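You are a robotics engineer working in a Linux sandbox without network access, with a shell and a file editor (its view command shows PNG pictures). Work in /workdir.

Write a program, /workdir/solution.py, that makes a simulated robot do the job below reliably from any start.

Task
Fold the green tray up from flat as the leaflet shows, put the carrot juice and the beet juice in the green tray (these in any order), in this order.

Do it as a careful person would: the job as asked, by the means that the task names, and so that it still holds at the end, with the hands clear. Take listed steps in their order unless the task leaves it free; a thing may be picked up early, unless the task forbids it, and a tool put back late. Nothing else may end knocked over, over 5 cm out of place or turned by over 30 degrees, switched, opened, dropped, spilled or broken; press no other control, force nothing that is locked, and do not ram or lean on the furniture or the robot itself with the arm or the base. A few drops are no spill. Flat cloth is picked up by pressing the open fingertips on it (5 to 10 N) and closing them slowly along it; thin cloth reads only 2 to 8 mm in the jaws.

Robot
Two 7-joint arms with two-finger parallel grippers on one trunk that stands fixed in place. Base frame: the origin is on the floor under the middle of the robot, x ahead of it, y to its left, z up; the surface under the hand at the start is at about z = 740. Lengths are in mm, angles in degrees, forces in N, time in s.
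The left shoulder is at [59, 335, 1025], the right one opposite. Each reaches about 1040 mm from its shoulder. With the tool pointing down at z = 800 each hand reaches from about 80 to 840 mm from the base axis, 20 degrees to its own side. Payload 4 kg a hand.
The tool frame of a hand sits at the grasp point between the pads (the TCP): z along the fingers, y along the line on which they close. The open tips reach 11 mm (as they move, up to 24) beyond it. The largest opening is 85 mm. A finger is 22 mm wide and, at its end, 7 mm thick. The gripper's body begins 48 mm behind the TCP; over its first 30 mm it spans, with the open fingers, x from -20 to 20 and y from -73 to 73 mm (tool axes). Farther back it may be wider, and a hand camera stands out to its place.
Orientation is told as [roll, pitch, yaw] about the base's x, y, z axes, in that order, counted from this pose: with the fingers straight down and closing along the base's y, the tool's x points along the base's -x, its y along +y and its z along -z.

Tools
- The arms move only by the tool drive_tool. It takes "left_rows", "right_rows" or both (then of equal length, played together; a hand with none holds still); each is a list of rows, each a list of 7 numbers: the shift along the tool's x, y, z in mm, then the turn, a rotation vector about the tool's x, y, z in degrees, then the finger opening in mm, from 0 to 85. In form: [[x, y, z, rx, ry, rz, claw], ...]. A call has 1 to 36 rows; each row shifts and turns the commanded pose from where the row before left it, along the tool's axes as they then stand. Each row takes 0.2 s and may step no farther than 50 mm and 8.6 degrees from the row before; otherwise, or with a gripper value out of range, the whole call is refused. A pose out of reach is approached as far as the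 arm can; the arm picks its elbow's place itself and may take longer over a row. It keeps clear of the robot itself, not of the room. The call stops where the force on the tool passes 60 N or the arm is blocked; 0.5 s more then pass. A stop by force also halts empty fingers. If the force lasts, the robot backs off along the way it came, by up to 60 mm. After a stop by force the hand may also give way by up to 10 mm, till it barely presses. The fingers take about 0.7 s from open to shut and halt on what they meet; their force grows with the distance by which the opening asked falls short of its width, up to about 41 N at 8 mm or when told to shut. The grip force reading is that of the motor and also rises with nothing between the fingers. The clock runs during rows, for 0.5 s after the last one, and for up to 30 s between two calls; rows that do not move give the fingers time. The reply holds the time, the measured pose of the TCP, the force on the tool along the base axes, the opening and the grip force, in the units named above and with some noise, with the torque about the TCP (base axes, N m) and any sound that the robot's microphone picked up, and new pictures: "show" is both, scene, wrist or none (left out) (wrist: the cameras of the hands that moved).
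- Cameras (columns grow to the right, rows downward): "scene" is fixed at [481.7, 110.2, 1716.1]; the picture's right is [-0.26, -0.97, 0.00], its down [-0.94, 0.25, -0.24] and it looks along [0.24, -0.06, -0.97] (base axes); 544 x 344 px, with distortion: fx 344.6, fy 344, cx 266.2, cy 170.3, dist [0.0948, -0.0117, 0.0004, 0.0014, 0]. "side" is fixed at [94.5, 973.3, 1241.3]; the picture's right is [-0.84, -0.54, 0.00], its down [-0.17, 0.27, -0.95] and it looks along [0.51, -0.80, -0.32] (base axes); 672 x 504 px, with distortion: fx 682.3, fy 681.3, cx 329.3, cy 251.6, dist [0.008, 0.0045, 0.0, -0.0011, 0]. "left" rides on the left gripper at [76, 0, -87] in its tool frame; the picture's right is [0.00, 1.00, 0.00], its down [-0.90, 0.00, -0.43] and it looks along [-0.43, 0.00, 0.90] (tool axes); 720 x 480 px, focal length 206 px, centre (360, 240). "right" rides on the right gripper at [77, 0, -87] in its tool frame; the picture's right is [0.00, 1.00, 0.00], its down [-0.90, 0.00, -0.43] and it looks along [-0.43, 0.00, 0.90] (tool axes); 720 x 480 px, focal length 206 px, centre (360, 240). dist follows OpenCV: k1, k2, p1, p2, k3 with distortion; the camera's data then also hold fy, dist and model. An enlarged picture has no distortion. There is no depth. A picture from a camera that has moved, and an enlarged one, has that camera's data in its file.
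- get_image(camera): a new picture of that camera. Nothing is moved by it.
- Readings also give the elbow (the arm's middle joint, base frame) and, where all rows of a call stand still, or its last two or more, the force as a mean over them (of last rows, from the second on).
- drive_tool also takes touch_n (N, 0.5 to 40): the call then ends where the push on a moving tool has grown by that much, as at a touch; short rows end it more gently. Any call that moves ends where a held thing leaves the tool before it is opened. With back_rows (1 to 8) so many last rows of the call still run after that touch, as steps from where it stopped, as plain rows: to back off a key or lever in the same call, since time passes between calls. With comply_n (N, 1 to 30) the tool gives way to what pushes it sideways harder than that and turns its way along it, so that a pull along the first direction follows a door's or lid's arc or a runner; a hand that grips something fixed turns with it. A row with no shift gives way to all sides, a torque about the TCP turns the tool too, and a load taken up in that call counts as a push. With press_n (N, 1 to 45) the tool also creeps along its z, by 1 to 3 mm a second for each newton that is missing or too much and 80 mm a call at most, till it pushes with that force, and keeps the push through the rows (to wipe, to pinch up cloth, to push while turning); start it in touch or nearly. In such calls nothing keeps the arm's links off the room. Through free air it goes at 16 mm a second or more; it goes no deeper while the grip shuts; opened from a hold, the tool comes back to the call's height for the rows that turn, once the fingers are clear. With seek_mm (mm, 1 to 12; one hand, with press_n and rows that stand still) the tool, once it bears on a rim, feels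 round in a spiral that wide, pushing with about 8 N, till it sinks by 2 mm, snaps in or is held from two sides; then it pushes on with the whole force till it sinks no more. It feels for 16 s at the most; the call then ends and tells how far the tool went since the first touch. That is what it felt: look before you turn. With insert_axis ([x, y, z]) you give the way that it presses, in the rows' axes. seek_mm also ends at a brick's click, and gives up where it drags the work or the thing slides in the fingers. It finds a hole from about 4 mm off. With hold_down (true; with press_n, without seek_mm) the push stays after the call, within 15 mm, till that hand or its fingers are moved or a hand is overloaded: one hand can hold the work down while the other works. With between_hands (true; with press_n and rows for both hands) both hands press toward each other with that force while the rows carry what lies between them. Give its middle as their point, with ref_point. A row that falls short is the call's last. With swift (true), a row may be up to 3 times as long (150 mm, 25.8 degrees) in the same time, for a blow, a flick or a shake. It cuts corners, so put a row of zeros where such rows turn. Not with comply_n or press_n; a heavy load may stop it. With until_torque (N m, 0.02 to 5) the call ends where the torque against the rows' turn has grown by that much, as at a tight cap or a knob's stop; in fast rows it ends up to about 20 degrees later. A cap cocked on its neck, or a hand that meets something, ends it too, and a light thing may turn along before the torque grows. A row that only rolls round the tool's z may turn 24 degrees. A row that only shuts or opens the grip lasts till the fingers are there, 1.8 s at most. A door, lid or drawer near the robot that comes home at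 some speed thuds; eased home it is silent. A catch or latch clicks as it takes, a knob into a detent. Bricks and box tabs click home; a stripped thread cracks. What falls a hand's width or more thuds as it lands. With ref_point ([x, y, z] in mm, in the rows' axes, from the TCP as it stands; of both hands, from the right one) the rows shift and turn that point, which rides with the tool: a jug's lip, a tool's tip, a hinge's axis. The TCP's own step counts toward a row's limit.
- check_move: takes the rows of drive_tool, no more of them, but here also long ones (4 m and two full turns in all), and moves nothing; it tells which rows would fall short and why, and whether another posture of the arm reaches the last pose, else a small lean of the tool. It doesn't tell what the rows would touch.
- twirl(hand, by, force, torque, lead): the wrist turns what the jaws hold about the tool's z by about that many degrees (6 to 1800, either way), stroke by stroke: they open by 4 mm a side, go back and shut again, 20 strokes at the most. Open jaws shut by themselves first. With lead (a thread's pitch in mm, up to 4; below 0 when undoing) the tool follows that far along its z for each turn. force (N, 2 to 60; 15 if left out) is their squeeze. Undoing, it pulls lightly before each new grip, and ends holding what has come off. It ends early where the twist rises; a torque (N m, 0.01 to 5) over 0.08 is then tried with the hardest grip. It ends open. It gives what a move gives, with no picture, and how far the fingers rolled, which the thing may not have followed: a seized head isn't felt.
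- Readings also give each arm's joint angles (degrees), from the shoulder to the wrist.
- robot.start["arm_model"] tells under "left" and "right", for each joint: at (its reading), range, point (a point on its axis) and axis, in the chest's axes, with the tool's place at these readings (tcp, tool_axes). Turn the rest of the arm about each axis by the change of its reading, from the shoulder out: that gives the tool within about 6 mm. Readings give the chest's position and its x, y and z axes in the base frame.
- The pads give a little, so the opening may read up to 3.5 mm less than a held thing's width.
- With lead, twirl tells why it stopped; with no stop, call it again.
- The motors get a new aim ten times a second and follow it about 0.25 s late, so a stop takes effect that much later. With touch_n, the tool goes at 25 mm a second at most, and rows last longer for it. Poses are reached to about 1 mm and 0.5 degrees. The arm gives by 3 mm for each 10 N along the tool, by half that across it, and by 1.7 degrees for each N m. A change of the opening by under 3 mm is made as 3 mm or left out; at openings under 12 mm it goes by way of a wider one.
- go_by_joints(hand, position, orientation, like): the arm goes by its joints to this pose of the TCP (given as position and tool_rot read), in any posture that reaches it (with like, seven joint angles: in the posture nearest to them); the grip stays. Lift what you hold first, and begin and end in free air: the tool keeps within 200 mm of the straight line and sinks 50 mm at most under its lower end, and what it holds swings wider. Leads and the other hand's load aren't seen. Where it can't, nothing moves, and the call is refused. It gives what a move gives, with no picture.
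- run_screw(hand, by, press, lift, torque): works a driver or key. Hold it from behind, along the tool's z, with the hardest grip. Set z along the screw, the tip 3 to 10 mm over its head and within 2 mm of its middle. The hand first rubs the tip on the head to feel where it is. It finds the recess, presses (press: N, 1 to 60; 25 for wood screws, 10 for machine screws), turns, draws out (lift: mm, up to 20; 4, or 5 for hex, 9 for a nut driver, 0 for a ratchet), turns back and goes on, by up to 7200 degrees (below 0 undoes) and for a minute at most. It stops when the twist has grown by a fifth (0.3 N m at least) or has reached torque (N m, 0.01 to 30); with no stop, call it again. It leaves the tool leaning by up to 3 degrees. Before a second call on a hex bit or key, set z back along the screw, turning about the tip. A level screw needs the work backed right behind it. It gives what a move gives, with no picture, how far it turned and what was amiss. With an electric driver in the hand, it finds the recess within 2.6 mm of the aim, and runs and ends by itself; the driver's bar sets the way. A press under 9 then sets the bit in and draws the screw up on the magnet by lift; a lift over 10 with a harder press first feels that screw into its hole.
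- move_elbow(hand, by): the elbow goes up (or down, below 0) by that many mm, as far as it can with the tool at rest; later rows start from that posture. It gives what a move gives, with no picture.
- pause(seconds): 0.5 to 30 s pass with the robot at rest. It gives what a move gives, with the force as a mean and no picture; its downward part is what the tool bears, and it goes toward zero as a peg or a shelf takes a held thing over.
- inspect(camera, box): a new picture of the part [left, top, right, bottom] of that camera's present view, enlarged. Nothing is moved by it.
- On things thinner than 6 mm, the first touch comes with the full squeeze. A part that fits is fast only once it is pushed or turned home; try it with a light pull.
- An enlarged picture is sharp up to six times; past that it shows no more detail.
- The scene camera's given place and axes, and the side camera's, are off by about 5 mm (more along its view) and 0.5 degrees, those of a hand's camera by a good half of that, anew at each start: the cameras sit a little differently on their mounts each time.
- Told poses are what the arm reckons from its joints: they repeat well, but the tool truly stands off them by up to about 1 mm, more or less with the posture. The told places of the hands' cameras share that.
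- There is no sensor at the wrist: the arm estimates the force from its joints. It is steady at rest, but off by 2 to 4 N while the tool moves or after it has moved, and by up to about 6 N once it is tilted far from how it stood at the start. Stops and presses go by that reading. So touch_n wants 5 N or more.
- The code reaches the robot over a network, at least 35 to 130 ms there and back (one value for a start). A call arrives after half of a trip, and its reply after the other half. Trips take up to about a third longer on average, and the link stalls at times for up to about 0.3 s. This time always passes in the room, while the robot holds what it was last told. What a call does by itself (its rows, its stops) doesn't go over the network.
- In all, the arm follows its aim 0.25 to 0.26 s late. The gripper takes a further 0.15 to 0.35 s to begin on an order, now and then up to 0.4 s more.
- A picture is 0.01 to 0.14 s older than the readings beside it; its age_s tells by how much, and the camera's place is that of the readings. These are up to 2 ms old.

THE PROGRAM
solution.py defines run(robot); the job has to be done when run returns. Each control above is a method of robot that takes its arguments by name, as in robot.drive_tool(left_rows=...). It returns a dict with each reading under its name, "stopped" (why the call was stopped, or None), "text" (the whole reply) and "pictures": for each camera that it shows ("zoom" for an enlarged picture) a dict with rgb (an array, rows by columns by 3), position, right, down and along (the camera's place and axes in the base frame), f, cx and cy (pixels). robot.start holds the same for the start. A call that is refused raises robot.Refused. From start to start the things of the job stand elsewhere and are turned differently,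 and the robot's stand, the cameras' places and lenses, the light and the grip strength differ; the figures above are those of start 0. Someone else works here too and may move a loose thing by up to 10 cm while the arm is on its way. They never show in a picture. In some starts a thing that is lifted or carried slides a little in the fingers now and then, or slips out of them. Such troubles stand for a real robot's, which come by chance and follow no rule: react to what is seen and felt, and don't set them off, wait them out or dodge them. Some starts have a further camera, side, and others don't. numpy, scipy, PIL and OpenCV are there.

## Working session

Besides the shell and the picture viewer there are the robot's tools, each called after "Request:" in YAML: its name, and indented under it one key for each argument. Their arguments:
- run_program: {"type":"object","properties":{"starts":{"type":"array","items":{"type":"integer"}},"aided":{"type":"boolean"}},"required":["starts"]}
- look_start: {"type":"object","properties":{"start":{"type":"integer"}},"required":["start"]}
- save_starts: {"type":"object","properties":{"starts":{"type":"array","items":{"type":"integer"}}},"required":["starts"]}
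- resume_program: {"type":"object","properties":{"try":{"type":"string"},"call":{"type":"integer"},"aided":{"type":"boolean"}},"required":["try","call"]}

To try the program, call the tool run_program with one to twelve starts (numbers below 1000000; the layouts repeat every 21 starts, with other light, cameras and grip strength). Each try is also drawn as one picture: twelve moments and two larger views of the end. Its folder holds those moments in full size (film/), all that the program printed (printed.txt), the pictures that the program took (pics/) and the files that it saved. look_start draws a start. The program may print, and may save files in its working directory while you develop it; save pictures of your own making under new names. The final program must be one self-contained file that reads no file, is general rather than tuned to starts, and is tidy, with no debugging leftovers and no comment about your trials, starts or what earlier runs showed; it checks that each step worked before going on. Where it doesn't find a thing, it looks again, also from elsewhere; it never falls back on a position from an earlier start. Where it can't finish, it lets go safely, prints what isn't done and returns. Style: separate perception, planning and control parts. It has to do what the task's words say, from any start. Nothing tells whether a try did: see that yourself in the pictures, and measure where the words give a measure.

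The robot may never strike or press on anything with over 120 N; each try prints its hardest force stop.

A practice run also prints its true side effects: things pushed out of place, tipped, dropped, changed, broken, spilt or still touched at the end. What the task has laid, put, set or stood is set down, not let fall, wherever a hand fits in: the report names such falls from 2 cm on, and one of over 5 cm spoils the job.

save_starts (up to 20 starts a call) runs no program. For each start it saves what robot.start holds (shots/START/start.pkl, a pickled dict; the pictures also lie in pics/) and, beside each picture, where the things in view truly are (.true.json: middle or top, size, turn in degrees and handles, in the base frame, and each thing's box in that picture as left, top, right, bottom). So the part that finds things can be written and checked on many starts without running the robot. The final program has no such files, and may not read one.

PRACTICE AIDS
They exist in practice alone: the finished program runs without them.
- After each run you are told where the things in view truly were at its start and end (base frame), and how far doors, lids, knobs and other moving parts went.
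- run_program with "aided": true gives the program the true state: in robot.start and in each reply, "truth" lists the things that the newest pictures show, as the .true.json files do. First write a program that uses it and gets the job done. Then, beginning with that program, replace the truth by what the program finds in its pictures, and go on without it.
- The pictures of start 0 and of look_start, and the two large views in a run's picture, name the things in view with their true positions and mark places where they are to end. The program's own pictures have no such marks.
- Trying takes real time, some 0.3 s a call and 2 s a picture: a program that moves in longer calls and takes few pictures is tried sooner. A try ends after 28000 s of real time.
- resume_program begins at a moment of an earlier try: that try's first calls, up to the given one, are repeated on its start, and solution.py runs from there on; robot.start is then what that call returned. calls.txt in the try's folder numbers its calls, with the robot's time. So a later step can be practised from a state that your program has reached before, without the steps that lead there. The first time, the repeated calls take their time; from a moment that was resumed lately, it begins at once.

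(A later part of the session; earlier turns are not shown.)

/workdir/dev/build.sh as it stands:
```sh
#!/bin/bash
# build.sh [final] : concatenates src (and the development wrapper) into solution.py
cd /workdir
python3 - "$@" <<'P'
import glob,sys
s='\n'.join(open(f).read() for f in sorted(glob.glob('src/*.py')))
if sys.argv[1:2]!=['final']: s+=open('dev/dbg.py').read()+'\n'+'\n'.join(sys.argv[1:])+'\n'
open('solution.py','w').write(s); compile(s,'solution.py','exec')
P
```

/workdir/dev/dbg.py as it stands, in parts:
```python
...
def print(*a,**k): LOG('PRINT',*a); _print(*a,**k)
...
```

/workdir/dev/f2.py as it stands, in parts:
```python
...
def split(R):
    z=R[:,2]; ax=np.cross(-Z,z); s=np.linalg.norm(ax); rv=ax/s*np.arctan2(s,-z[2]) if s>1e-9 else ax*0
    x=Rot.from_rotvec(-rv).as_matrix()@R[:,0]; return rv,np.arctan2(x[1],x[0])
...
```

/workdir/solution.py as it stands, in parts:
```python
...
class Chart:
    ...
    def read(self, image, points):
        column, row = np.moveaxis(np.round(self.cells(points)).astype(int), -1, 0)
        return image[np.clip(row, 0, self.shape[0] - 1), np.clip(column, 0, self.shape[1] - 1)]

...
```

```bash
cd /workdir && sed -n 1051,1560p solution.py
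```

```text
        across = 34 if self.side < 0 else -26       # clear of this wall's ears, and of the near wall once it stands
        for end in (1, -1):
            hold = tips_at(np.array([-28 * end, across, 0]), tool_axes(-V, -end * U, 35), 0)
            for camera in (-V, V):
                yield Stance(hand_at(end), tool_axes(camera), Grip(hand_at(-end), hold, 13))

    def strokes(self, stance, tray, attempt):
        along = 24 * U if stance.hand == "right" else -24 * U
        flap, push = Flap(along + self.side * HALF_WIDTH * V, self.side * V, WALL, stance.axes), 4 + min(attempt, 2)
        upright = [flap.at((WALL - push) * cos(a), 51 * sin(a) - (a - 35) / 4) for a in range(35, 91, 5)]
        over = [flap.at(41 * cos(a), 41 * sin(a) + 1 - cos(a)) for a in range(100, 171, 10)]
        return flap.prise(push, attempt) + [
            Stroke(flap.arc(WALL - push, 51, np.arange(8, 30, 3.3)), 3.2),
            Stroke(upright + over, 8),
            Stroke([flap.at(-42, -2)], 4),
            Stroke(over[:2:-1], 12),
            Stroke(over[2::-1] + [flap.at(8, 40)], 3),
            Stroke([flap.at(20, 45), flap.at(25, 90)], 15)]


class TurnEar(Step):
    """Sweeps an ear inwards, well past square, with the shut fingers."""

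    def __init__(self, end, side):
        self.end, self.side, self.key = end, side, ("ear", end, side)
        self.name = f"turn in the {'far' if side > 0 else 'near'} {hand_at(end)} ear"
        self.result = {self.key: 86.0}
        self.outcomes = [choices(self.key, -70, 91, 8), choices(("wall", side), 60, 95, 4)]

    def done(self, tray):
        return tray[self.key] > 60

    def stances(self):
        for camera in (-V, V):
            yield Stance(hand_at(self.end), tool_axes(camera), end_holder(self.end))

    def strokes(self, stance, tray, attempt):
        hinge = np.array([self.end * EAR_CREASE, self.side * (HALF_WIDTH + 1), 0])

        def behind(angle, height=12.0, gap=1.0):
            ear, face = (self.end * cos(a) * U - self.side * sin(a) * V for a in (angle, angle + 90))
            pad = np.abs(face @ stance.axes[:, :2]) @ [PAD_HALF_WIDTH, PAD_THICKNESS]
            return tips_at(hinge + 33 * ear - (pad + gap) * face + height * Z, stance.axes, 0)

        start = -55 - 8 * min(attempt, 2)
        flat = [behind(150 + 5 * i, 12 + 2.5 * i) for i in range(5)]    # higher up, the wall can give way
        return [Stroke([behind(start, 80, 9), behind(start, gap=9)], 20, 12),
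                Stroke([behind(a) for a in np.linspace(start, 138, 17)] + flat + flat[-1:], 10),
                Stroke(flat[::-2] + [behind(a) for a in np.linspace(138, 60, 8)] + [behind(55, 90)], 15)]


class SquareWall(Step):
    """Pushes a wall back upright; turning the ears drags it outwards, which lifts their tops."""

    tries = 2

    def __init__(self, end, side):
        self.end, self.side, self.key = end, side, ("wall", side)
        self.name = f"square the {'far' if side > 0 else 'near'} wall"
        self.result = {self.key: 87.0}
        self.outcomes = [choices(self.key, 60, 95, 4)]

    def done(self, tray):
        return tray[self.key] > 85

    def passable(self, tray):
        return True

    def stances(self):
        for camera in (-V, V):
            yield Stance(hand_at(self.end), tool_axes(camera), end_holder(self.end))

    def strokes(self, stance, tray, attempt):
        flap = Flap(self.end * 55 * U + self.side * HALF_WIDTH * V, self.side * V, WALL, stance.axes)
        return [Stroke([flap.at(26, 90), flap.at(26, 40)], 25, 12),
                Stroke([flap.at(-3 - min(attempt, 2), 40)] * 2, 4),
                Stroke([flap.at(8, 40)], 2),
                Stroke([flap.at(20, 90)], 25)]


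class EndStep(Step):
    """What the steps at an end have in common."""

    def __init__(self, end, verb, shape):
        self.end = end
        self.name = f"{verb} the {hand_at(end)} end"
        self.result = end_shape(end, *shape)
        bends = ((0, 0), (10, 10), (28, 2), (50, 5), (35, 40), (35, 70), (80, 10), (83, 96))
        sprung = [end_shape(end, outer, *bend) for outer in range(0, 71, 10) for bend in bends]
        self.outcomes = [sprung + [end_shape(end, *LOCKED_END)]]    # only its tabs keep an end upright

    def angles(self, tray):
        return np.array([tray[kind, self.end] for kind in END_PANELS])

    def edge(self, tray):
        """How far out from its crease and how high the flap's free edge stands."""
        slopes, lengths = np.cumsum(self.angles(tray)), list(END_PANELS.values())
        return cos(slopes) @ lengths, sin(slopes) @ lengths

    def curled(self, tray):
        return self.angles(tray).sum() > 115


class RaiseEnd(EndStep):
    """Bends an end flap up, so that it stays raised."""

    def __init__(self, end):
        super().__init__(end, "raise", (32.0, 20.0, 3.0))

    def done(self, tray):
        return self.edge(tray)[1] > 56 or self.curled(tray)

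    def stances(self):
        for camera in (-U, U):
            yield Stance(hand_at(self.end), tool_axes(self.end * camera), end_holder(self.end))

    def strokes(self, stance, tray, attempt):
        flap, push = Flap(self.end * HALF_LENGTH * U, self.end * U, END_FLAP, stance.axes), 3.3 + min(attempt, 2)
        out, height = self.edge(tray)
        if height < 20:
            strokes = flap.prise(push, attempt) + [
                Stroke(flap.arc(END_FLAP - push, 106, np.arange(3.8, 20.1, 1.6)), 3.2),
                Stroke(flap.arc(END_FLAP - push, 104, range(22, 51, 2)), 4)]
        else:
            chord, slope = np.hypot(out, height), np.degrees(np.arctan2(height, out))
            strokes = [Stroke([flap.at(out + 10, 100), flap.at(out + 10, height - 12)], 30, 15),
                       Stroke([flap.at(chord * cos(a) - push, chord * sin(a) - 10)
                               for a in np.linspace(slope, 56, 12)], 4)]
        return strokes + [Stroke([flap.at(50, 86), flap.at(30, 86), flap.at(10, 82), flap.at(-3, 82)], 7),
                          Stroke([flap.at(50, 60), flap.at(95, 55), flap.at(100, 120)], 20)]


class PinchStep(EndStep):
    """A step in which the fingers stand astride an end."""

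    def stances(self):
        for camera in (-V, V):
            yield Stance(hand_at(self.end), tool_axes(camera), end_holder(self.end))

    def astride(self, stance, inner, height, opening=36):
        """The inner finger's pad this far from the tray's middle."""
        return tips_at(self.end * (inner + opening / 2) * U + height * Z, stance.axes, opening)


class RollEnd(PinchStep):
    """One finger rolls the raised flap over the ears; both then pinch it till its tabs catch."""

    def __init__(self, end):
        super().__init__(end, "lock", LOCKED_END)
        self.result["seated", end] = False
        self.needs = [SquareWall(end, -1), SquareWall(end, 1), RaiseEnd(end)]

    def done(self, tray):
        return tray.locked(self.end)

    def strokes(self, stance, tray, attempt):
        at = partial(self.astride, stance)
        if self.curled(tray):       # push the outer wall up and drag over its top
            upright = [at(100 + 52 * cos(a), 52 * sin(a) - 9) for a in range(30, 91, 10)]
            strokes = [Stroke([at(162, 120), at(162, 17)], 30, 12), Stroke(upright, 6),
                       Stroke([at(99, 50), at(95, 53), at(90, 53.5), at(80, 52), at(70, 50, 44)], 3, 22)]
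        else:                       # push the whole flap upright, then bend it over
            upright = [at(180, 48), at(170, 60), at(158, 71), at(130, 80), at(97, 84, 50)]
            strokes = [Stroke([at(196, 120), at(196, 42)], 30, 12), Stroke(upright, 17),
                       Stroke([at(95 - 34 * sin(a), 55 + 34 * cos(a), 50) for a in range(15, 91, 15)], 10, 15)]
        down = [(60, 45, 48), (57, 38, 38), (57, 32, 36), (63, 25, 30), (69, 19, 24)]
        pinch = [at(75, 11, 18)] * 3 + [at(87, height, 0) for height in (11, 11, 12, 13, 14, 15, 16, 16, 16, 14)]
        return strokes + [*[Stroke([at(*place)] * 2, 5, 18) for place in down],
                          Stroke(pinch, 6, until=10),
                          Stroke([at(77, 15, 21)] * 4 + [at(77, 90, 21)], 25)]


class SeatEnd(PinchStep):
    """Pinches a locked end once more, so that its tabs drop into their slots, and presses them home."""

    tries, sound = 3, "click"

    def __init__(self, end):
        super().__init__(end, "seat", LOCKED_END)
        self.result["seated", end] = True
        self.needs = [RollEnd(end)]

    def done(self, tray):
        return tray.locked(self.end) and tray["seated", self.end]

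    def passable(self, tray):
        return tray.locked(self.end)

    def strokes(self, stance, tray, attempt):
        at = partial(self.astride, stance)
        return [Stroke([at(76, 80, 24), at(76, 45, 24)], 18, 12),
                Stroke([at(76, 14, 24)], 16, 12),
                Stroke([at(88, height, 0) for height in (14, 14, 14, 14, 14, 12, 10)], 6, until=10),
                Stroke([at(77, 12, 21)] * 5 + [at(77, 70, 21)] + [at(88, 64, 0)] * 4, 25),
                Stroke([at(88, 49, 0)] * 2 + [at(88, 58, 0)], 3)]


def folding_steps():
    """The leaflet's order: long walls, ears, then the ends."""
    steps = [RaiseWall(side) for side in (-1, 1)] + [TurnEar(end, side) for end in (1, -1) for side in (-1, 1)]
    for end in (-1, 1):
        roll = RollEnd(end)
        steps += [*roll.needs, roll, SeatEnd(end)]
    return steps


# ======================================================================== planning: reach and room
# A margin is the least of the mm of reach, degrees of joint travel and mm of room to spare.

AMPLE, ENOUGH = 14.0, 4.0
SWIVELS = (25.0, 12.0, 38.0)


def stacked(poses):
    return Pose(np.array([p.point for p in poses]), np.array([p.axes for p in poses]), max(p.opening for p in poses))


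def placed(route, origins, axes):
    """A stacked route in the tray's frame as it lies in the base frame for each of many places."""
    return Pose(origins[:, None] + route.point @ axes.swapaxes(1, 2), axes[:, None] @ route.axes, route.opening)


def arm_margins(hand, route):
    """For each swivel of the elbow, the arm's margin along a stacked route."""
    margins = []
    for rank, swivel in enumerate(SWIVELS):
        joints, reach = arm_posture(hand, route, swivel)
        travel = (JOINT_LIMITS - np.abs(joints)).min(-1) - 6 - 2 * rank
        wraps = np.ptp(joints[..., 6], axis=-1) > 200
        margins.append(np.minimum(np.minimum(travel, reach).min(-1) - 100 * wraps, 2 * AMPLE - rank))
    return np.array(margins)


def margin(hand, route, obstacles):
    centres, radii = hand_spheres(route)
    distances = [obstacle.distance(centres) for obstacle in obstacles] + [distance_to_parked(other_hand(hand), centres)]
    return np.minimum(arm_margins(hand, route).max(0), (np.min(distances, 0) - radii).min((-1, -2)))


def within_reach(hand, pose):
    """The pose, drawn level towards the shoulder if it lies too far out."""
    inwards = unit((SHOULDER * MIRROR[hand] - pose.point) * [1, 1, 0])
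    for _ in range(40):
        if arm_posture(hand, pose, SWIVELS[0])[1] > AMPLE:
            break
        pose = pose._replace(point=pose.point + 5 * inwards)
    return pose


def outermost(poses):
    """Those poses of a route that lie farthest out, low and high, in eight directions."""
    points = np.array([pose.point for pose in poses])
    directions = [heading(a) + rise * Z for a, rise in grid(np.arange(0, 360, 45), [-0.3, 0.3])]
    chosen = []
    for index in sorted({int((points @ direction).argmax()) for direction in directions}):
        if all(np.linalg.norm(points[index] - points[other]) > 12 for other in chosen):
            chosen.append(index)
    return [poses[index] for index in chosen]


def work_poses(step, stance):
    """The poses of a step's first go."""
    return [pose for stroke in step.strokes(stance, Tray(0.0, {}), 0) for pose in stroke.poses]


def slide_grips():
    """Open fingers that press on the floor's middle."""
    return [Grip(hand, tips_at(np.zeros(3), tool_axes(camera), 85), 4) for camera in (-V, V) for hand in HANDS]


class Sites:
    """Many places for the tray at once, rated for the work that is to be done there."""

    def __init__(self, places, table, obstacles):
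        self.places, self.table, self.obstacles = places, table, obstacles
        self.origins = np.column_stack([places[:, :2], np.full(len(places), table.level)])
        self.axes = turn(Z, places[:, 2])

    def only(self, keep):
        return Sites(self.places[keep], self.table, self.obstacles)

    def points(self, points):
        return self.origins[:, None] + np.asarray(points) @ self.axes.swapaxes(1, 2)

    def hand_margin(self, hand, poses):
        return margin(hand, placed(stacked(poses), self.origins, self.axes), self.obstacles)

    def card_room(self, tray):
        rim = self.points(tray.rim(20.0))
        return np.min([obstacle.distance(rim).min(-1) for obstacle in self.obstacles], 0)

    def footing(self):
        return self.table.inside(self.points(PANELS["floor"].outline)).min(-1)

    def stance_margin(self, step, stance):
        poses = work_poses(step, stance)
        margins = [self.hand_margin(stance.hand, outermost(poses)),
                   self.hand_margin(stance.holder.hand, [stance.holder.pose])]
        scraping = [p.point + side * (p.opening + PAD_THICKNESS) / 2 * p.axes[:, 1] for p in poses for side in (-1, 1)
                    if p.point[2] < finger_reach(p.opening) and np.hypot(*p.point[:2]) > 90]
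        if scraping:        # the pads must not catch on the table's edge
            inside = self.table.inside(self.points(scraping))
            margins.append(np.maximum(inside.min(-1) + 8, -inside.max(-1) - PAD_HALF_WIDTH - 2))
        return np.min(margins, 0)

    def stance_margins(self, step):
        """One row for each of the step's stances; earlier ones are slightly preferred."""
        return np.array([np.minimum(self.stance_margin(step, stance), AMPLE) - 0.3 * rank
                         for rank, stance in enumerate(step.stances())])


def site_of(tray, table, obstacles):
    return Sites(tray.place[None], table, obstacles)


def choose_stance(step, site, attempt=0):
    """The best stance and its margin; after every second failed attempt, the next best that has enough."""
    margins = site.stance_margins(step)[:, 0]
    chosen = np.argsort(-margins)[attempt // 2 % max((margins > ENOUGH).sum(), 1)]
    return list(step.stances())[chosen], margins[chosen]


def choose_slide(steps, tray, table, obstacles):
    """Where to slide the tray for the next steps and with which grip; None to leave it.

    A place is rated by the margin of the next step; what later steps lack there, which would
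    call for a further slide, and the length of the slide count against it.
    """
    here = site_of(tray, table, obstacles)
    shifts = grid(np.arange(-180, 181, 12), np.arange(-180, 181, 12), np.arange(-30, 31, 5))
    shifts = shifts[np.abs(shifts[:, 2]) <= np.hypot(*shifts[:, :2].T) / 5]    # it turns only while it slides
    sites = Sites(tray.place + shifts, table, obstacles)
    sites = sites.only((np.abs(sites.places[:, 2] + 90) < 65) & (np.hypot(*shifts[:, :2].T) < 190)
                       & (np.abs(sites.places[:, 1]) < 220) & (np.abs(sites.places[:, 0] - 540) < 150)
                       & (sites.footing() > ENOUGH) | ~shifts.any(1))
    room = min(here.card_room(tray)[0] - 2, 10)
    for share in (1, 0.75, 0.5, 0.25, 0.1):
        way = Sites(tray.place + share * (sites.places - tray.place), table, obstacles)
        sites = sites.only(way.card_room(tray) > room)
    grips = slide_grips()
    slides = np.array([np.minimum(here.hand_margin(grip.hand, [grip.pose]), sites.hand_margin(grip.hand, [grip.pose]))
                       for grip in grips]).clip(None, AMPLE)
    moves = (sites.places - tray.place) * [1, 1, 2]
    moved = moves.any(1)
    rating = np.where(moved, np.minimum(slides.max(0), ENOUGH) - ENOUGH - 2 - np.linalg.norm(moves, axis=1) / 60, 0)
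    rating += np.minimum(sites.footing(), AMPLE) / 4
    alive = np.ones(len(rating), bool)
    for order, step in enumerate(steps):
        margins = sites.only(alive).stance_margins(step).max(0)
        lack = AMPLE - margins + 2 * np.maximum(ENOUGH - margins, 0)
        rating[alive] -= lack if order == 0 else np.minimum(lack, 20) * 0.6 * 0.9 ** order
        alive &= rating > rating[alive].max() - 40
    best = np.flatnonzero(alive)[rating[alive].argmax()]
    return (sites.places[best], grips[slides[:, best].argmax()]) if moved[best] else None


# ======================================================================== planning: the bottles

GRIP_HEIGHT = 90.0          # above the bottle's foot, just under its shoulder
FOOT_GRIP = 32.0            # likewise, where the wrist leans over the foot of a lying bottle
APPROACH = 110.0            # the hand comes in along its fingers from this far back
GRIP_OPENING = 20.0         # well under the neck's width, so that the fingers follow a bottle that slides
RELEASE_OPENING = 72.0
HOPELESS = -30.0            # a grasp or a spot that is rated lower is not tried

Grasp = namedtuple("Grasp", "hand angle lean camera")   # the wrist leans from the bottle's axis towards a side


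def grasp_pose(grasp, bottle, opening=85.0):
    side = bottle.sides(grasp.angle)
    fingers = -cos(grasp.lean) * bottle.axis - sin(grasp.lean) * side
    camera = grasp.camera * (sin(grasp.lean) * bottle.axis - cos(grasp.lean) * side)
    axes = np.column_stack([camera, np.cross(fingers, camera), fingers])
    return Pose(bottle.foot + (GRIP_HEIGHT if grasp.lean < 90 else FOOT_GRIP) * bottle.axis, axes, opening)


def grasp_route(grasp, bottle):
    pose = grasp_pose(grasp, bottle)
    return [pose, pose.shifted(80 * Z), pose.drawn_back(APPROACH / 2), pose.drawn_back(APPROACH)]


def all_grasps(angles, leans, cameras=(1, -1)):
    return [Grasp(hand, *way) for hand in HANDS for way in grid(angles, leans, cameras)]


def route_margin(hand, poses, obstacles, level):
    route = stacked(poses)
    centres, radii = hand_spheres(route)
    return min(margin(hand, route, obstacles), (centres[..., 2] - radii).min() - level + 5, AMPLE)


def standing_room(spot, obstacles):
    """How far a bottle at a spot would stand from the other one and from the table's edge."""
    return min(thing.distance(spot.middle) if isinstance(thing, Bottle) else thing.inside(spot.foot)
               for thing in obstacles) - BOTTLE_RADIUS


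def choose_set_down(grasp, held, tray, obstacles):
    """The spot in the tray and the grasp's angle there, with their rating."""
    choices = []
    for u, v in grid([-47, 47], [-14, 0, 14]):
        spot = Bottle(tray.origin + tray.axes @ [u, v, CARD], Z)
        room = standing_room(spot, obstacles)
        for angle in np.arange(0, 360, 20) if room > 3 else ():
            turned = grasp._replace(angle=angle)
            pose = grasp_pose(turned, spot, RELEASE_OPENING)
            route = [pose, pose.shifted(80 * Z), pose.drawn_back(60), pose.drawn_back(APPROACH)]
            spare = min(route_margin(grasp.hand, route, obstacles + [tray], tray.level), room)
            distance, swing = held.gap(pose)
            choices.append((spare - swing / 30 - distance / 200 - abs(v) / 14, turned, spot))
    return max(choices, key=lambda choice: choice[0], default=(-np.inf, None, None))


def choose_grasp(bottle, tray, obstacles, failed):
    """The best grasp of a bottle from which it can also be stood in the tray, with its rating."""
    if bottle.upright:
        grasps = all_grasps(np.arange(0, 360, 15), [15, 30, 45, 58, 70], [1])
    else:
        grasps = all_grasps([-25, 0, 25], [45, 60, 75, 87])
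    rated = []
    for grasp in grasps:
        route = grasp_route(grasp, bottle)
        comfort = (arm_margins(grasp.hand, stacked(route)).max() - abs(grasp.lean - 42)) / 10 - 3 * failed.count(grasp)
        rated.append((route_margin(grasp.hand, route, obstacles + [tray], tray.level) + comfort, grasp))
    rated.sort(key=lambda pair: -pair[0])
    return max(((rating + choose_set_down(grasp, grasp_pose(grasp, bottle), tray, obstacles)[0] - AMPLE, grasp)
                for rating, grasp in rated[:12]), key=lambda pair: pair[0])


def lying_room(sites):
    """How far a bottle that lies at each site is from things and from the table's edge."""
    spine = sites.points(np.outer(np.linspace(-45, 45, 4), U) + BOTTLE_RADIUS * Z)
    distances = [obstacle.distance(spine) for obstacle in sites.obstacles] + [sites.table.inside(spine) - 25]
    return np.min(distances, (0, 2)) - BOTTLE_RADIUS


def choose_drag(bottle, tray, table, obstacles, failed):
    """A grasp by which to drag a lying bottle to where it is easier to stand up, and the bottle there; or None."""
    model, here = Bottle.lying(0.0, 0, 0, 0), np.array([*bottle.middle[:2], azimuth(bottle.axis)])
    obstacles = obstacles + [tray]

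    def way(moves):
        return [Sites(here + share * moves, table, obstacles) for share in np.linspace(0, 1, 7)]

    def ease(sites):
        return np.max([sites.hand_margin(grasp.hand, grasp_route(grasp, model)).clip(None, 2 * AMPLE)
                       for grasp in all_grasps([0], [60])], 0)

    moves = grid(np.arange(-210, 31, 30), np.arange(-150, 151, 30), np.arange(-100, 101, 20))
    rooms = np.array([lying_room(sites) for sites in way(moves)])
    moves = moves[(rooms.min(0) > np.minimum(rooms[0] - 2, 8)) & (rooms[-1] > 20)]
    gains = ease(way(moves)[-1]) - ease(way(np.zeros((1, 3)))[0]) - np.linalg.norm(moves, axis=1) / 30
    moves, gains, choices = moves[gains > 0], gains[gains > 0], []
    for grasp in all_grasps([-20, 0, 20], [35, 45, 60, 87, 120, 135, 145]) if len(moves) else ():
        start, pose = grasp_pose(grasp, bottle), grasp_pose(grasp, model)
        spare = route_margin(grasp.hand, [start, start.drawn_back(APPROACH)], obstacles, tray.level)
        if spare > -ENOUGH:
            routes = [placed(stacked([pose, pose.drawn_back(APPROACH)]), at.origins, at.axes) for at in way(moves)]
            route = Pose(np.hstack([r.point for r in routes]), np.hstack([r.axes for r in routes]), pose.opening)
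            spares = np.minimum(margin(grasp.hand, route, obstacles), spare)
            ratings = np.where(spares > -ENOUGH, gains + 2 * spares - 15 * failed.count(grasp), -np.inf)
            choices.append((ratings.max(), grasp, Bottle.lying(tray.level, *(here + moves[ratings.argmax()]))))
    rating, *drag = max(choices, key=lambda choice: choice[0], default=(-np.inf,))
    return drag if rating > -np.inf else None


def carry_route(hand, start, end, level, obstacles):
    """The lowest level way from start to end that clears things, and the tray even if the bottle slides to its cap."""
    for height in (WALL + 45, 125, 160):
        ends = [within_reach(hand, pose.at_least(level + GRIP_HEIGHT + height)) for pose in (start, end)]
        way = stacked([ends[0].towards(ends[1], share) for share in np.linspace(0, 1, 12)]).opened(2 * BOTTLE_RADIUS)
        load = way.point[:, None] - np.outer([GRIP_HEIGHT - BOTTLE_RADIUS, 0], Z)
        room = min(obstacle.distance(load).min() for obstacle in obstacles) - BOTTLE_RADIUS
        if min(room, margin(hand, way, obstacles)) > ENOUGH:
            break
    return ends


# ======================================================================== control: the arms

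MOST_ROWS = 36
CROSSING = 210.0            # height over the table at which the hands travel


def in_steps(start, poses, pace, swing):
    """The way through the poses, cut into steps no longer than pace and swing."""
    steps = []
    for pose in poses:
        distance, angle = start.gap(pose)
        count = max(int(np.ceil(max(distance / pace, angle / swing) - 1e-6)), 1)
        steps += [start.towards(pose, (i + 1) / count) for i in range(count)]
        start = pose
    return steps


def row_between(a, b):
    turned = Rotation.from_matrix(a.axes.T @ b.axes).as_rotvec(degrees=True)
    return [float(value) for value in (*a.axes.T @ (b.point - a.point), *turned, b.opening)]


class Arms:
    """Moves the hands through poses given in the base frame."""

    def __init__(self, robot):
        self.robot, self.reading = robot, robot.start
        self.aim = {hand: self.pose(hand) for hand in HANDS}
        self.level = STATED_LEVEL
        self.pressing = {}          # the pose that keeps a hand pressing on the tray's floor
        self.heard = ""
```

```bash
cd /workdir && sed -n 1561,2040p solution.py
```

```text
    def pose(self, hand):
        return measured_pose(self.reading, hand)

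    def upward_force(self, hand):
        return self.reading[hand + "_force"][2]

    def has_heard(self, sound):
        """Whether a sound came in any move since this was last asked."""
        heard, self.heard = self.heard, ""
        return sound in heard

    def aim_where_it_is(self, hand):
        self.aim[hand] = self.pose(hand).opened(self.aim[hand].opening)

    def drive(self, hand, steps, **options):
        """One call; returns why it was stopped, if it was."""
        rows = [row_between(a, b) for a, b in zip([self.aim[hand]] + steps, steps)]
        self.reading = self.robot.drive_tool(**{hand + "_rows": rows}, **options)
        self.aim[hand] = steps[-1]
        self.heard += "".join(re.findall(r"heard:(.*)", self.reading["text"]))
        stopped = self.reading["stopped"]
        if "out of reach" in self.reading["text"]:
            self.aim_where_it_is(hand)
        if stopped:                 # a stop relaxes both hands
            for either in HANDS:
                self.aim_where_it_is(either)
            for holder, pose in self.pressing.items():
                if holder != hand:
                    self.drive(holder, in_steps(self.aim[holder], [pose], 5, 3)[:MOST_ROWS])
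        return stopped

    def follow(self, hand, poses, pace=45.0, swing=8.0, laden=False, **options):
        """Drives through the poses; card that springs away from an unladen hand is no reason to stop."""
        for _ in range(12):
            steps = in_steps(self.aim[hand], poses, pace, swing)
            stopped, done = self.drive(hand, steps[:MOST_ROWS], **options), MOST_ROWS
            if stopped and (laden or "left the tool" not in stopped):
                raise Setback(stopped)
            if stopped:
                row = re.search(r"row (\d+)", stopped)
                done = min(int(row[1]) if row else MOST_ROWS, len(steps) - 1)
            poses = steps[done:]
            if not poses:
                return
        raise Setback("the hand does not get on")

    def perform(self, hand, stroke):
        for _ in range(4):
            self.follow(hand, stroke.poses, stroke.pace)
            if self.pose(hand).opening <= stroke.until:
                break
        if self.upward_force(hand) > stroke.limit:
            raise Setback("the fingers bear on something")

    def feel(self, hand, pose, force):
        """Moves slowly towards a pose; True if the hand touched something on the way."""
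        stopped = self.drive(hand, in_steps(self.aim[hand], [pose], 10, 3)[:MOST_ROWS], touch_n=force)
        return bool(stopped) and "left the tool" not in stopped

    def set_opening(self, hand, opening):
        self.follow(hand, [self.aim[hand].opened(opening)] * 2)

    def rise(self, hand):
        self.pressing.pop(hand, None)
        if self.aim[hand].point[2] < self.level + CROSSING - 15:
            way = [self.aim[hand].at_least(self.level + height) for height in (110, 160, CROSSING)]
            self.follow(hand, way[:1] + [within_reach(hand, pose) for pose in way[1:]], 35)

    def travel(self, hand, pose, route=()):
        """Goes high over the table to above a pose, in a posture that suits the route from there on."""
        self.rise(hand)
        pose = within_reach(hand, pose.at_least(self.level + CROSSING))
        swivel = SWIVELS[arm_margins(hand, stacked([pose, *route])).argmax()]
        posture = arm_posture(hand, pose, swivel)[0]
        free = self.aim[hand].point[2] > self.level + CROSSING - 20      # a change of posture swings the hand about
        if free and np.abs(posture - self.reading[hand + "_joint angles"])[[2, 4, 6]].max() > 35:
            self.change_posture(hand, pose, posture)
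        self.follow(hand, [pose] * 2)
        self.aim_where_it_is(hand)
        self.confirm(hand, pose)

    def confirm(self, hand, pose):
        distance, angle = self.aim[hand].gap(pose)
        if distance > 20 or angle > 5:
            raise Setback("the hand fell short of its pose")

    def change_posture(self, hand, pose, posture):
        try:
            self.reading = self.robot.go_by_joints(hand=hand, position=pose.point.tolist(), like=posture.tolist(),
                                                   orientation=reading_from_axes(pose.axes).tolist())
        except self.robot.Refused:
            return
        self.aim_where_it_is(hand)

    def park(self, hand):
        spot = parking_pose(hand, self.aim[hand].opening)
        if np.linalg.norm(self.aim[hand].point - spot.point) > 30:
            self.travel(hand, spot)

    def press(self, hand, pose, depth):
        """Comes down on the tray's floor and keeps pressing on it."""
        self.follow(hand, [pose.shifted(75 * Z)])
        if self.feel(hand, pose.shifted(10 * Z), 9):
            raise Setback("something is in the way of the floor")
        self.follow(hand, [pose.shifted(-depth * Z)] * 2, 4)
        self.pressing[hand] = self.aim[hand]
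        if self.upward_force(hand) < 3:
            raise Setback("the floor was not felt")


# ======================================================================== the job

def watch_pose(hand, axes, opening):
    """In the tray's frame: from here a hand's camera sees its own half of the tray."""
    camera, side = axes[:, 0], 1 if hand == "right" else -1
    return Pose(side * (70 + 50 * abs(camera[0])) * U - 55 * camera + CROSSING * Z, axes, opening)


class Job:
    def __init__(self, robot):
        self.arms = Arms(robot)
        self.eyes = Eyes(robot, self.arms)
        self.steps = folding_steps()
        self.holder = None
        self.settled = False        # whether the tray has been given a place to be folded at
        self.filled = []            # the juices that stood in the tray at the last look

    # ------------------------------------------------------------ looking

    def clear_hands(self):
        for hand in sorted(HANDS, key=lambda hand: hand in self.arms.pressing):
            self.arms.park(hand)
        self.holder = None

    def watch(self, hand, axes, opening=20):
        self.arms.travel(hand, self.eyes.tray.to_base(watch_pose(hand, axes, opening)))

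    def look(self, hands, outcomes=()):
        """Updates tray and bottles from the scene camera and the cameras of these hands."""
        heights = {hand: camera_point(self.arms.pose(hand))[2] - self.arms.level for hand in hands}
        views = [self.eyes.close_up()] + [self.eyes.view(hand) for hand in hands if heights[hand] > 115]
        self.eyes.track_bottles(views)
        if not self.eyes.track_tray(views, outcomes):
            self.look_afresh(outcomes)
            raise Setback("the tray was not where it had been")

    def look_afresh(self, outcomes=()):
        """Looks at the whole table from above, and if need be from the hands; returns the juices that were seen."""
        self.clear_hands()
        views = [self.eyes.view("scene")]
        for hand in (None, *HANDS):
            if hand:
                self.watch(hand, tool_axes(-V))
                views.append(self.eyes.view(hand))
                self.arms.park(hand)
            seen = self.eyes.track_bottles(views)
            found = self.eyes.track_tray(views, outcomes)
            if found and len(seen) == len(JUICES) and all(bottle.upright for bottle in self.eyes.bottles.values()):
                break
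        if not found:
            raise GiveUp("the tray cannot be made out any more")
        return seen

    def survey(self):
        """Finds the blank, feels for the table, calibrates the cameras on the blank and maps the table."""
        eyes = self.eyes
        for attempt in range(6):
            try:
                self.clear_hands()
                if eyes.find_blank([eyes.view(name) for name in (("scene", *HANDS) if attempt % 2 else ("scene",))]):
                    views = self.views_of_blank()
                    if eyes.calibrate(views, 0.8 - 0.07 * attempt):
                        eyes.map_table(views)
                        return
            except Setback as setback:
                print(f"Could not survey the table yet: {setback}.")
        raise GiveUp("the green blank was not found")

    def views_of_blank(self):
        """Two views from each hand, the nearer of which also feels for the table, and one from above."""
        eyes, views = self.eyes, []
        farther, nearer = sorted(HANDS, key=lambda hand: eyes.tray["y"] * MIRROR[hand][1])
        for hand in (farther, nearer):
            for camera in (U * MIRROR[hand][1], -V):
                self.watch(hand, tool_axes(camera), 0)
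                views.append(eyes.view(hand))
            if hand == nearer:
                if not eyes.find_blank(views[-1:]):
                    raise Setback("the blank is not where it was")
                self.feel_level(hand)
            self.arms.park(hand)
        return views + [eyes.close_up()]

    def feel_level(self, hand):
        arms, eyes = self.arms, self.eyes
        floor = eyes.tray.to_base(tips_at(np.zeros(3), tool_axes(-V), 0))
        arms.follow(hand, [within_reach(hand, floor.shifted(height * Z)) for height in (150, 70)])
        if not arms.feel(hand, arms.aim[hand].shifted(-150 * Z), 8):
            raise Setback("the table was not felt")
        arms.level = arms.pose(hand).point[2] - finger_reach(0) - CARD
        eyes.tray = Tray(arms.level, eyes.tray.values)

    # ------------------------------------------------------------ folding

    def site(self):
        return site_of(self.eyes.tray, self.eyes.table, self.eyes.obstacles())

    def take_hold(self, grip):
        """Presses the floor down, after a last look from just above it."""
        arms, eyes = self.arms, self.eyes
        arms.park(other_hand(grip.hand))
        self.holder = None
        pose = eyes.tray.to_base(grip.pose)
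        arms.travel(grip.hand, pose, [pose])
        arms.follow(grip.hand, [within_reach(grip.hand, pose.shifted(130 * Z))])
        self.look([grip.hand])
        if pose.gap(eyes.tray.to_base(grip.pose))[0] > 12:
            raise Setback("the tray has been moved")
        arms.press(grip.hand, eyes.tray.to_base(grip.pose), grip.depth)
        self.holder = grip

    def holds(self, grip):
        if self.holder is None or self.holder.hand != grip.hand or max(self.holder.pose.gap(grip.pose)) > 1:
            return False
        miss = self.arms.pose(grip.hand).point - self.eyes.tray.to_base(grip.pose).point
        return np.hypot(*miss[:2]) < 9 and self.arms.upward_force(grip.hand) > 8

    def slide(self, place, grip):
        self.take_hold(grip)
        tray = self.eyes.tray
        move = (place - tray.place) * [1.17, 1.17, 1.7]     # the fingers slip on the card
        aim = tray.changed(dict(zip(PLACE, tray.place + np.clip(move, [-250, -250, -36], [250, 250, 36]))))
        self.arms.follow(grip.hand, [aim.to_base(grip.pose).shifted(-grip.depth * Z)] * 2, 8, 3)
        self.holder = None
        self.eyes.tray = tray.changed(dict(zip(PLACE, place)))
        self.watch(grip.hand, grip.pose.axes, grip.pose.opening)
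        self.look([grip.hand])

    def make_room(self, step, attempt):
        """Slides the tray till the step has the reach and room that it needs; the first slide looks far ahead."""
        steps = [step] + [later for later in self.steps if later is not step]
        wanted = AMPLE - 2 if attempt == 3 else ENOUGH
        for _ in range(4):
            if self.settled and choose_stance(step, self.site())[1] > wanted:
                break
            slide = choose_slide(steps, self.eyes.tray, self.eyes.table, self.eyes.obstacles())
            if slide:
                self.slide(*slide)
            self.settled = True
            if not slide:
                break
        stance, spare = choose_stance(step, self.site(), attempt)
        if spare < -12:
            raise GiveUp(f"there is no room to {step.name}")
        return stance

    def work(self, step, stance, attempt):
        """One go at a step, with a look before and after it."""
        arms, eyes, hand = self.arms, self.eyes, stance.hand
        strokes = step.strokes(stance, eyes.tray, attempt)
        opening = strokes[0].poses[0].opening
        fresh = not self.holds(stance.holder)
        if fresh:
            self.take_hold(stance.holder)
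        arms.travel(hand, eyes.tray.to_base(watch_pose(hand, stance.axes, opening)),
                    [eyes.tray.to_base(pose) for pose in outermost(work_poses(step, stance))])
        if fresh:
            self.look(HANDS)
            if not self.holds(stance.holder):
                raise Setback("the floor is not held as it should be")
        tray = eyes.tray
        try:
            arms.follow(hand, [within_reach(hand, tray.to_base(strokes[0].poses[0]).at_least(tray.level + 170))])
            for stroke in strokes:
                arms.perform(hand, stroke._replace(poses=[tray.to_base(pose) for pose in stroke.poses]))
            if step.sound and not arms.has_heard(step.sound):
                raise Setback(f"no {step.sound} was heard")
            eyes.tray = tray.changed(step.result)
        except Setback:
            arms.set_opening(hand, max(opening, arms.aim[hand].opening))    # let go of what may be pinched
            raise
        finally:
            self.watch(hand, stance.axes, arms.aim[hand].opening)
            self.look(HANDS, step.outcomes)

    def achieve(self, step):
        for attempt in range(step.tries):
            if step.done(self.eyes.tray):
                return
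            try:
                for needed in step.needs:
                    self.make_room(step, attempt)
                    self.achieve(needed)
                self.work(step, self.make_room(step, attempt), attempt)
            except Setback as setback:
                print(f"Could not {step.name} yet: {setback}.")
        if not step.passable(self.eyes.tray):
            raise GiveUp(f"it was not possible to {step.name}")

    def fold(self):
        while self.steps:
            self.achieve(self.steps[0])
            self.steps.pop(0)

    # ------------------------------------------------------------ filling

    def holding_bottle(self, hand):
        return GRIP_OPENING + 6 < self.arms.pose(hand).opening < 2 * BOTTLE_RADIUS + 6

    def holding_body(self, hand):
        return abs(self.arms.pose(hand).opening - 2 * BOTTLE_RADIUS) < 5

    def pick_up(self, juice, grasp):
        """Closes in on a bottle, looking at it twice on the way, and grips it."""
        arms, eyes, hand = self.arms, self.eyes, grasp.hand
        pose = grasp_pose(grasp, eyes.bottles[juice])
        arms.travel(hand, pose.drawn_back(APPROACH), [pose])
        try:
            for back, tolerance in ((APPROACH, 20), (45, 10)):
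                arms.follow(hand, [pose.drawn_back(back)] * 2, 25)
                seen = eyes.track_bottles([eyes.close_up(), eyes.view(hand)])
                pose, before = grasp_pose(grasp, eyes.bottles[juice]), pose
                if juice not in seen or max(pose.gap(before)) > tolerance:
                    raise Setback("it is not where it was")
            arms.follow(hand, [pose.drawn_back(40)], 12)
            if arms.feel(hand, pose, 14):
                raise Setback("something is in the fingers' way")
            arms.set_opening(hand, GRIP_OPENING)
            if not self.holding_body(hand):
                raise Setback("the fingers did not shut on its body")
        except Setback:
            arms.set_opening(hand, 85)
            arms.follow(hand, [arms.aim[hand].drawn_back(60)], 20)
            raise

    def carry(self, juice, hand, goal):
        """Takes the held bottle to above a pose; if it has to be tipped on the way, it swings wide and goes higher."""
        arms = self.arms
        lifted, over = carry_route(hand, arms.aim[hand], goal, arms.level, self.eyes.obstacles(but=juice))
        arms.follow(hand, [arms.aim[hand].at_least(arms.level + GRIP_HEIGHT + 20), lifted], 15, laden=True)
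        if angle_between(lifted.axes[2], over.axes[2]) > 30:
            high = arms.level + CROSSING + 70
            arms.follow(hand, [within_reach(hand, lifted.at_least(high))], 25, laden=True)
            arms.travel(hand, over.at_least(high), [over, goal])
        arms.follow(hand, [over], 25, 6, laden=True)
        arms.confirm(hand, over)
        if not self.holding_bottle(hand):
            raise Setback("it slipped out of the fingers")

    def bring_over_tray(self, juice, grasp):
        """Carries the bottle over a free spot, following the tray if that is moved; returns the pose for the spot."""
        arms, eyes, hand = self.arms, self.eyes, grasp.hand
        for _ in range(3):
            tray = eyes.tray
            rating, turned, spot = choose_set_down(grasp, arms.aim[hand], tray, eyes.obstacles(but=juice))
            if rating < HOPELESS:
                break
            goal = grasp_pose(turned, spot, GRIP_OPENING)
            self.carry(juice, hand, goal)
            eyes.bottles[juice] = Bottle(arms.aim[hand].point - GRIP_HEIGHT * Z, Z)
            views = [eyes.close_up(), eyes.view(other_hand(hand))]
            eyes.track_bottles(views, but=juice)
            eyes.track_tray(views)
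            if np.abs(eyes.tray.place - tray.place).max() < 12:
                return goal._replace(point=eyes.tray.origin + eyes.tray.axes @ tray.local(goal.point))
        raise Setback("there is no good spot for it")

    def set_down(self, hand, pose):
        """Lowers the bottle till it bears on something, and lets go if that is at the right height."""
        arms = self.arms
        arms.follow(hand, [pose.at_least(arms.aim[hand].point[2])], 25, 6, laden=True)
        height = np.inf
        for force in (6, 8, 10):    # a touch high up counts only if it is felt there again
            touched = arms.feel(hand, pose.shifted(-8 * Z), force)
            height, before = arms.pose(hand).point[2] - pose.point[2], height
            if not touched or height < 5 or before - height < 3:
                break
        if not self.holding_bottle(hand):
            raise Setback("it slipped out of the fingers")
        if height > (35 if self.holding_body(hand) else 62):    # a bottle that has slid hangs lower
            raise Setback("something is in the way under it")
        arms.set_opening(hand, RELEASE_OPENING)
        arms.follow(hand, [arms.aim[hand].drawn_back(APPROACH)], 20)

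    def move_bottle(self, juice, grasp):
        """Stands a bottle in the tray, or else puts it back where it was."""
        arms, hand = self.arms, grasp.hand
        self.pick_up(juice, grasp)
        start, bottle = arms.aim[hand], self.eyes.bottles[juice]
        try:
            goal = self.bring_over_tray(juice, grasp)
            self.set_down(hand, goal)
            bottle = Bottle(goal.point - GRIP_HEIGHT * Z, Z)
        except Setback:
            if self.holding_bottle(hand):
                self.put_back(juice, hand, start)
            else:
                arms.set_opening(hand, RELEASE_OPENING)
            raise
        finally:
            self.eyes.bottles[juice] = bottle

    def put_back(self, juice, hand, pose):
        try:
            self.carry(juice, hand, pose)
            self.set_down(hand, pose)
        except Setback as setback:
            if self.holding_bottle(hand):
                raise GiveUp(f"the {juice} juice cannot be set down") from setback

    def drag(self, juice, grasp, goal):
        """Draws a lying bottle just over the table till it lies as the goal does."""
        arms, hand = self.arms, grasp.hand
        self.pick_up(juice, grasp)
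        pose = grasp_pose(grasp, goal, GRIP_OPENING)
        try:
            arms.follow(hand, [arms.aim[hand].shifted(5 * Z), pose.shifted(5 * Z), pose, pose], 12, 4, laden=True)
            self.eyes.bottles[juice] = goal
        finally:
            arms.set_opening(hand, RELEASE_OPENING)
            arms.follow(hand, [arms.aim[hand].drawn_back(APPROACH)], 20)

    def fill(self):
        """Goes on till both bottles have been set down in the tray and are seen standing there."""
        eyes, tried, stood = self.eyes, [], set()
        for _ in range(14):
            try:
                self.filled = []
                seen = self.look_afresh()
                self.filled = [juice for juice in seen if eyes.tray.holds(eyes.bottles[juice])]
                stood -= set(seen) - set(self.filled)
                choices = [(*choose_grasp(eyes.bottles[juice], eyes.tray, eyes.obstacles(but=juice), tried), juice)
                           for juice in seen if juice not in stood]
                if not choices:
                    return
                rating, grasp, juice = max(choices, key=lambda choice: choice[0])
                bottle = eyes.bottles[juice]
                if rating < 0 and not bottle.upright:
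                    drag = choose_drag(bottle, eyes.tray, eyes.table, eyes.obstacles(but=juice), tried)
                    if drag:
                        tried.append(drag[0])
                        self.drag(juice, *drag)
                        continue
                if rating < HOPELESS:
                    raise GiveUp(f"the {juice} juice cannot be reached")
                tried.append(grasp)
                self.move_bottle(juice, grasp)
                stood.add(juice)
                tried.clear()
            except Setback as setback:
                print(f"Could not put the juice in the tray yet: {setback}.")

    def unfinished(self):
        steps = self.steps or [step for step in (SeatEnd(-1), SeatEnd(1)) if not step.done(self.eyes.tray)]
        return [step.name for step in steps] + [f"put the {juice} juice in the tray"
                                                for juice in JUICES if juice not in self.filled]


def run(robot):
    job = Job(robot)
    try:
        job.survey()
        job.fold()
        job.fill()
    except (GiveUp, robot.Refused) as trouble:
        print(f"Stopped: {trouble}.")
    try:
        job.clear_hands()
    except (Setback, robot.Refused) as trouble:
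        print(f"The hands are not clear: {trouble}.")
    unfinished = job.unfinished()
    print("Not done: " + "; ".join(unfinished) + "." if unfinished else "The tray is folded and holds both juices.")
```

```bash
cd /workdir && python3 - <<'P'
import re,glob
for f in sorted(glob.glob('src/*.py')):
    s=open(f).read()
    s=s.rstrip('\n')+'\n'
    if not f.endswith('00_head.py'):
        s='\n'+s.lstrip('\n')
    open(f,'w').write(s)
P
dev/build.sh final && python3 - <<'P'
import re,ast,collections
s=open('solution.py').read()
print('triple blanks',len(re.findall(r'\n\n\n\n',s)), 'lines',s.count('\n'), 'long',sum(len(l)>120 for l in s.split('\n')))
t=ast.parse(s)
uses=collections.Counter()
for n in ast.walk(t):
    if isinstance(n,ast.Name) and isinstance(n.ctx,ast.Load): uses[n.id]+=1
    if isinstance(n,ast.Attribute) and isinstance(n.ctx,ast.Load): uses[n.attr]+=1
for n in ast.walk(t):
    if isinstance(n,(ast.FunctionDef,ast.ClassDef)) and not uses[n.name] and not n.name.startswith('__'): print('unused def',n.name)
    if isinstance(n,ast.Name) and isinstance(n.ctx,ast.Store) and not uses[n.id] and n.id!='_': print('unused name',n.id,n.lineno)
    if isinstance(n,ast.Attribute) and isinstance(n.ctx,ast.Store) and not uses[n.attr]: print('unused attr',n.attr,n.lineno)
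    if isinstance(n,ast.alias) and not uses[n.asname or n.name]: print('unused import',n.name)
P
grep -n -B3 '^# =====' solution.py | head -40; cp solution.py dev/final_093.py; md5sum solution.py; tail -3 solution.py
```

```text
triple blanks 0 lines 2028 long 0
unused def run
28-    """A step did not go as planned and has to be begun again."""
29-
30-
31:# ======================================================================== geometry
--
121-        return Pose(self.point + share * (other.point - self.point), self.axes @ turned.as_matrix(), other.opening)
122-
123-
124:# ======================================================================== models
--
381-    return np.vstack(centres), np.concatenate(radii)
382-
383-
384:# ======================================================================== perception: pictures
--
514-    return cv2.getStructuringElement(cv2.MORPH_ELLIPSE, (2 * radius + 1, 2 * radius + 1))
515-
516-
517:# ======================================================================== perception: the tray
--
686-        view.classify()
687-
688-
689:# ======================================================================== perception: the table
--
764-        return np.maximum(np.maximum(aside, height - 280), (height - 80 + 2 * aside) / np.sqrt(5))
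765-
766-
767:# ======================================================================== perception: the bottles
--
864-    return best if best and likeness(sights, best) > 0.35 else None
865-
866-
867:# ======================================================================== perception: keeping track
--
972-        return found
973-
974-
975:# ======================================================================== planning: the folding steps
--
11b12c3e49f05b05b19dd76bd4acc26c  solution.py
        print(f"The hands are not clear: {trouble}.")
    unfinished = job.unfinished()
    print("Not done: " + "; ".join(unfinished) + "." if unfinished else "The tray is folded and holds both juices.")
```

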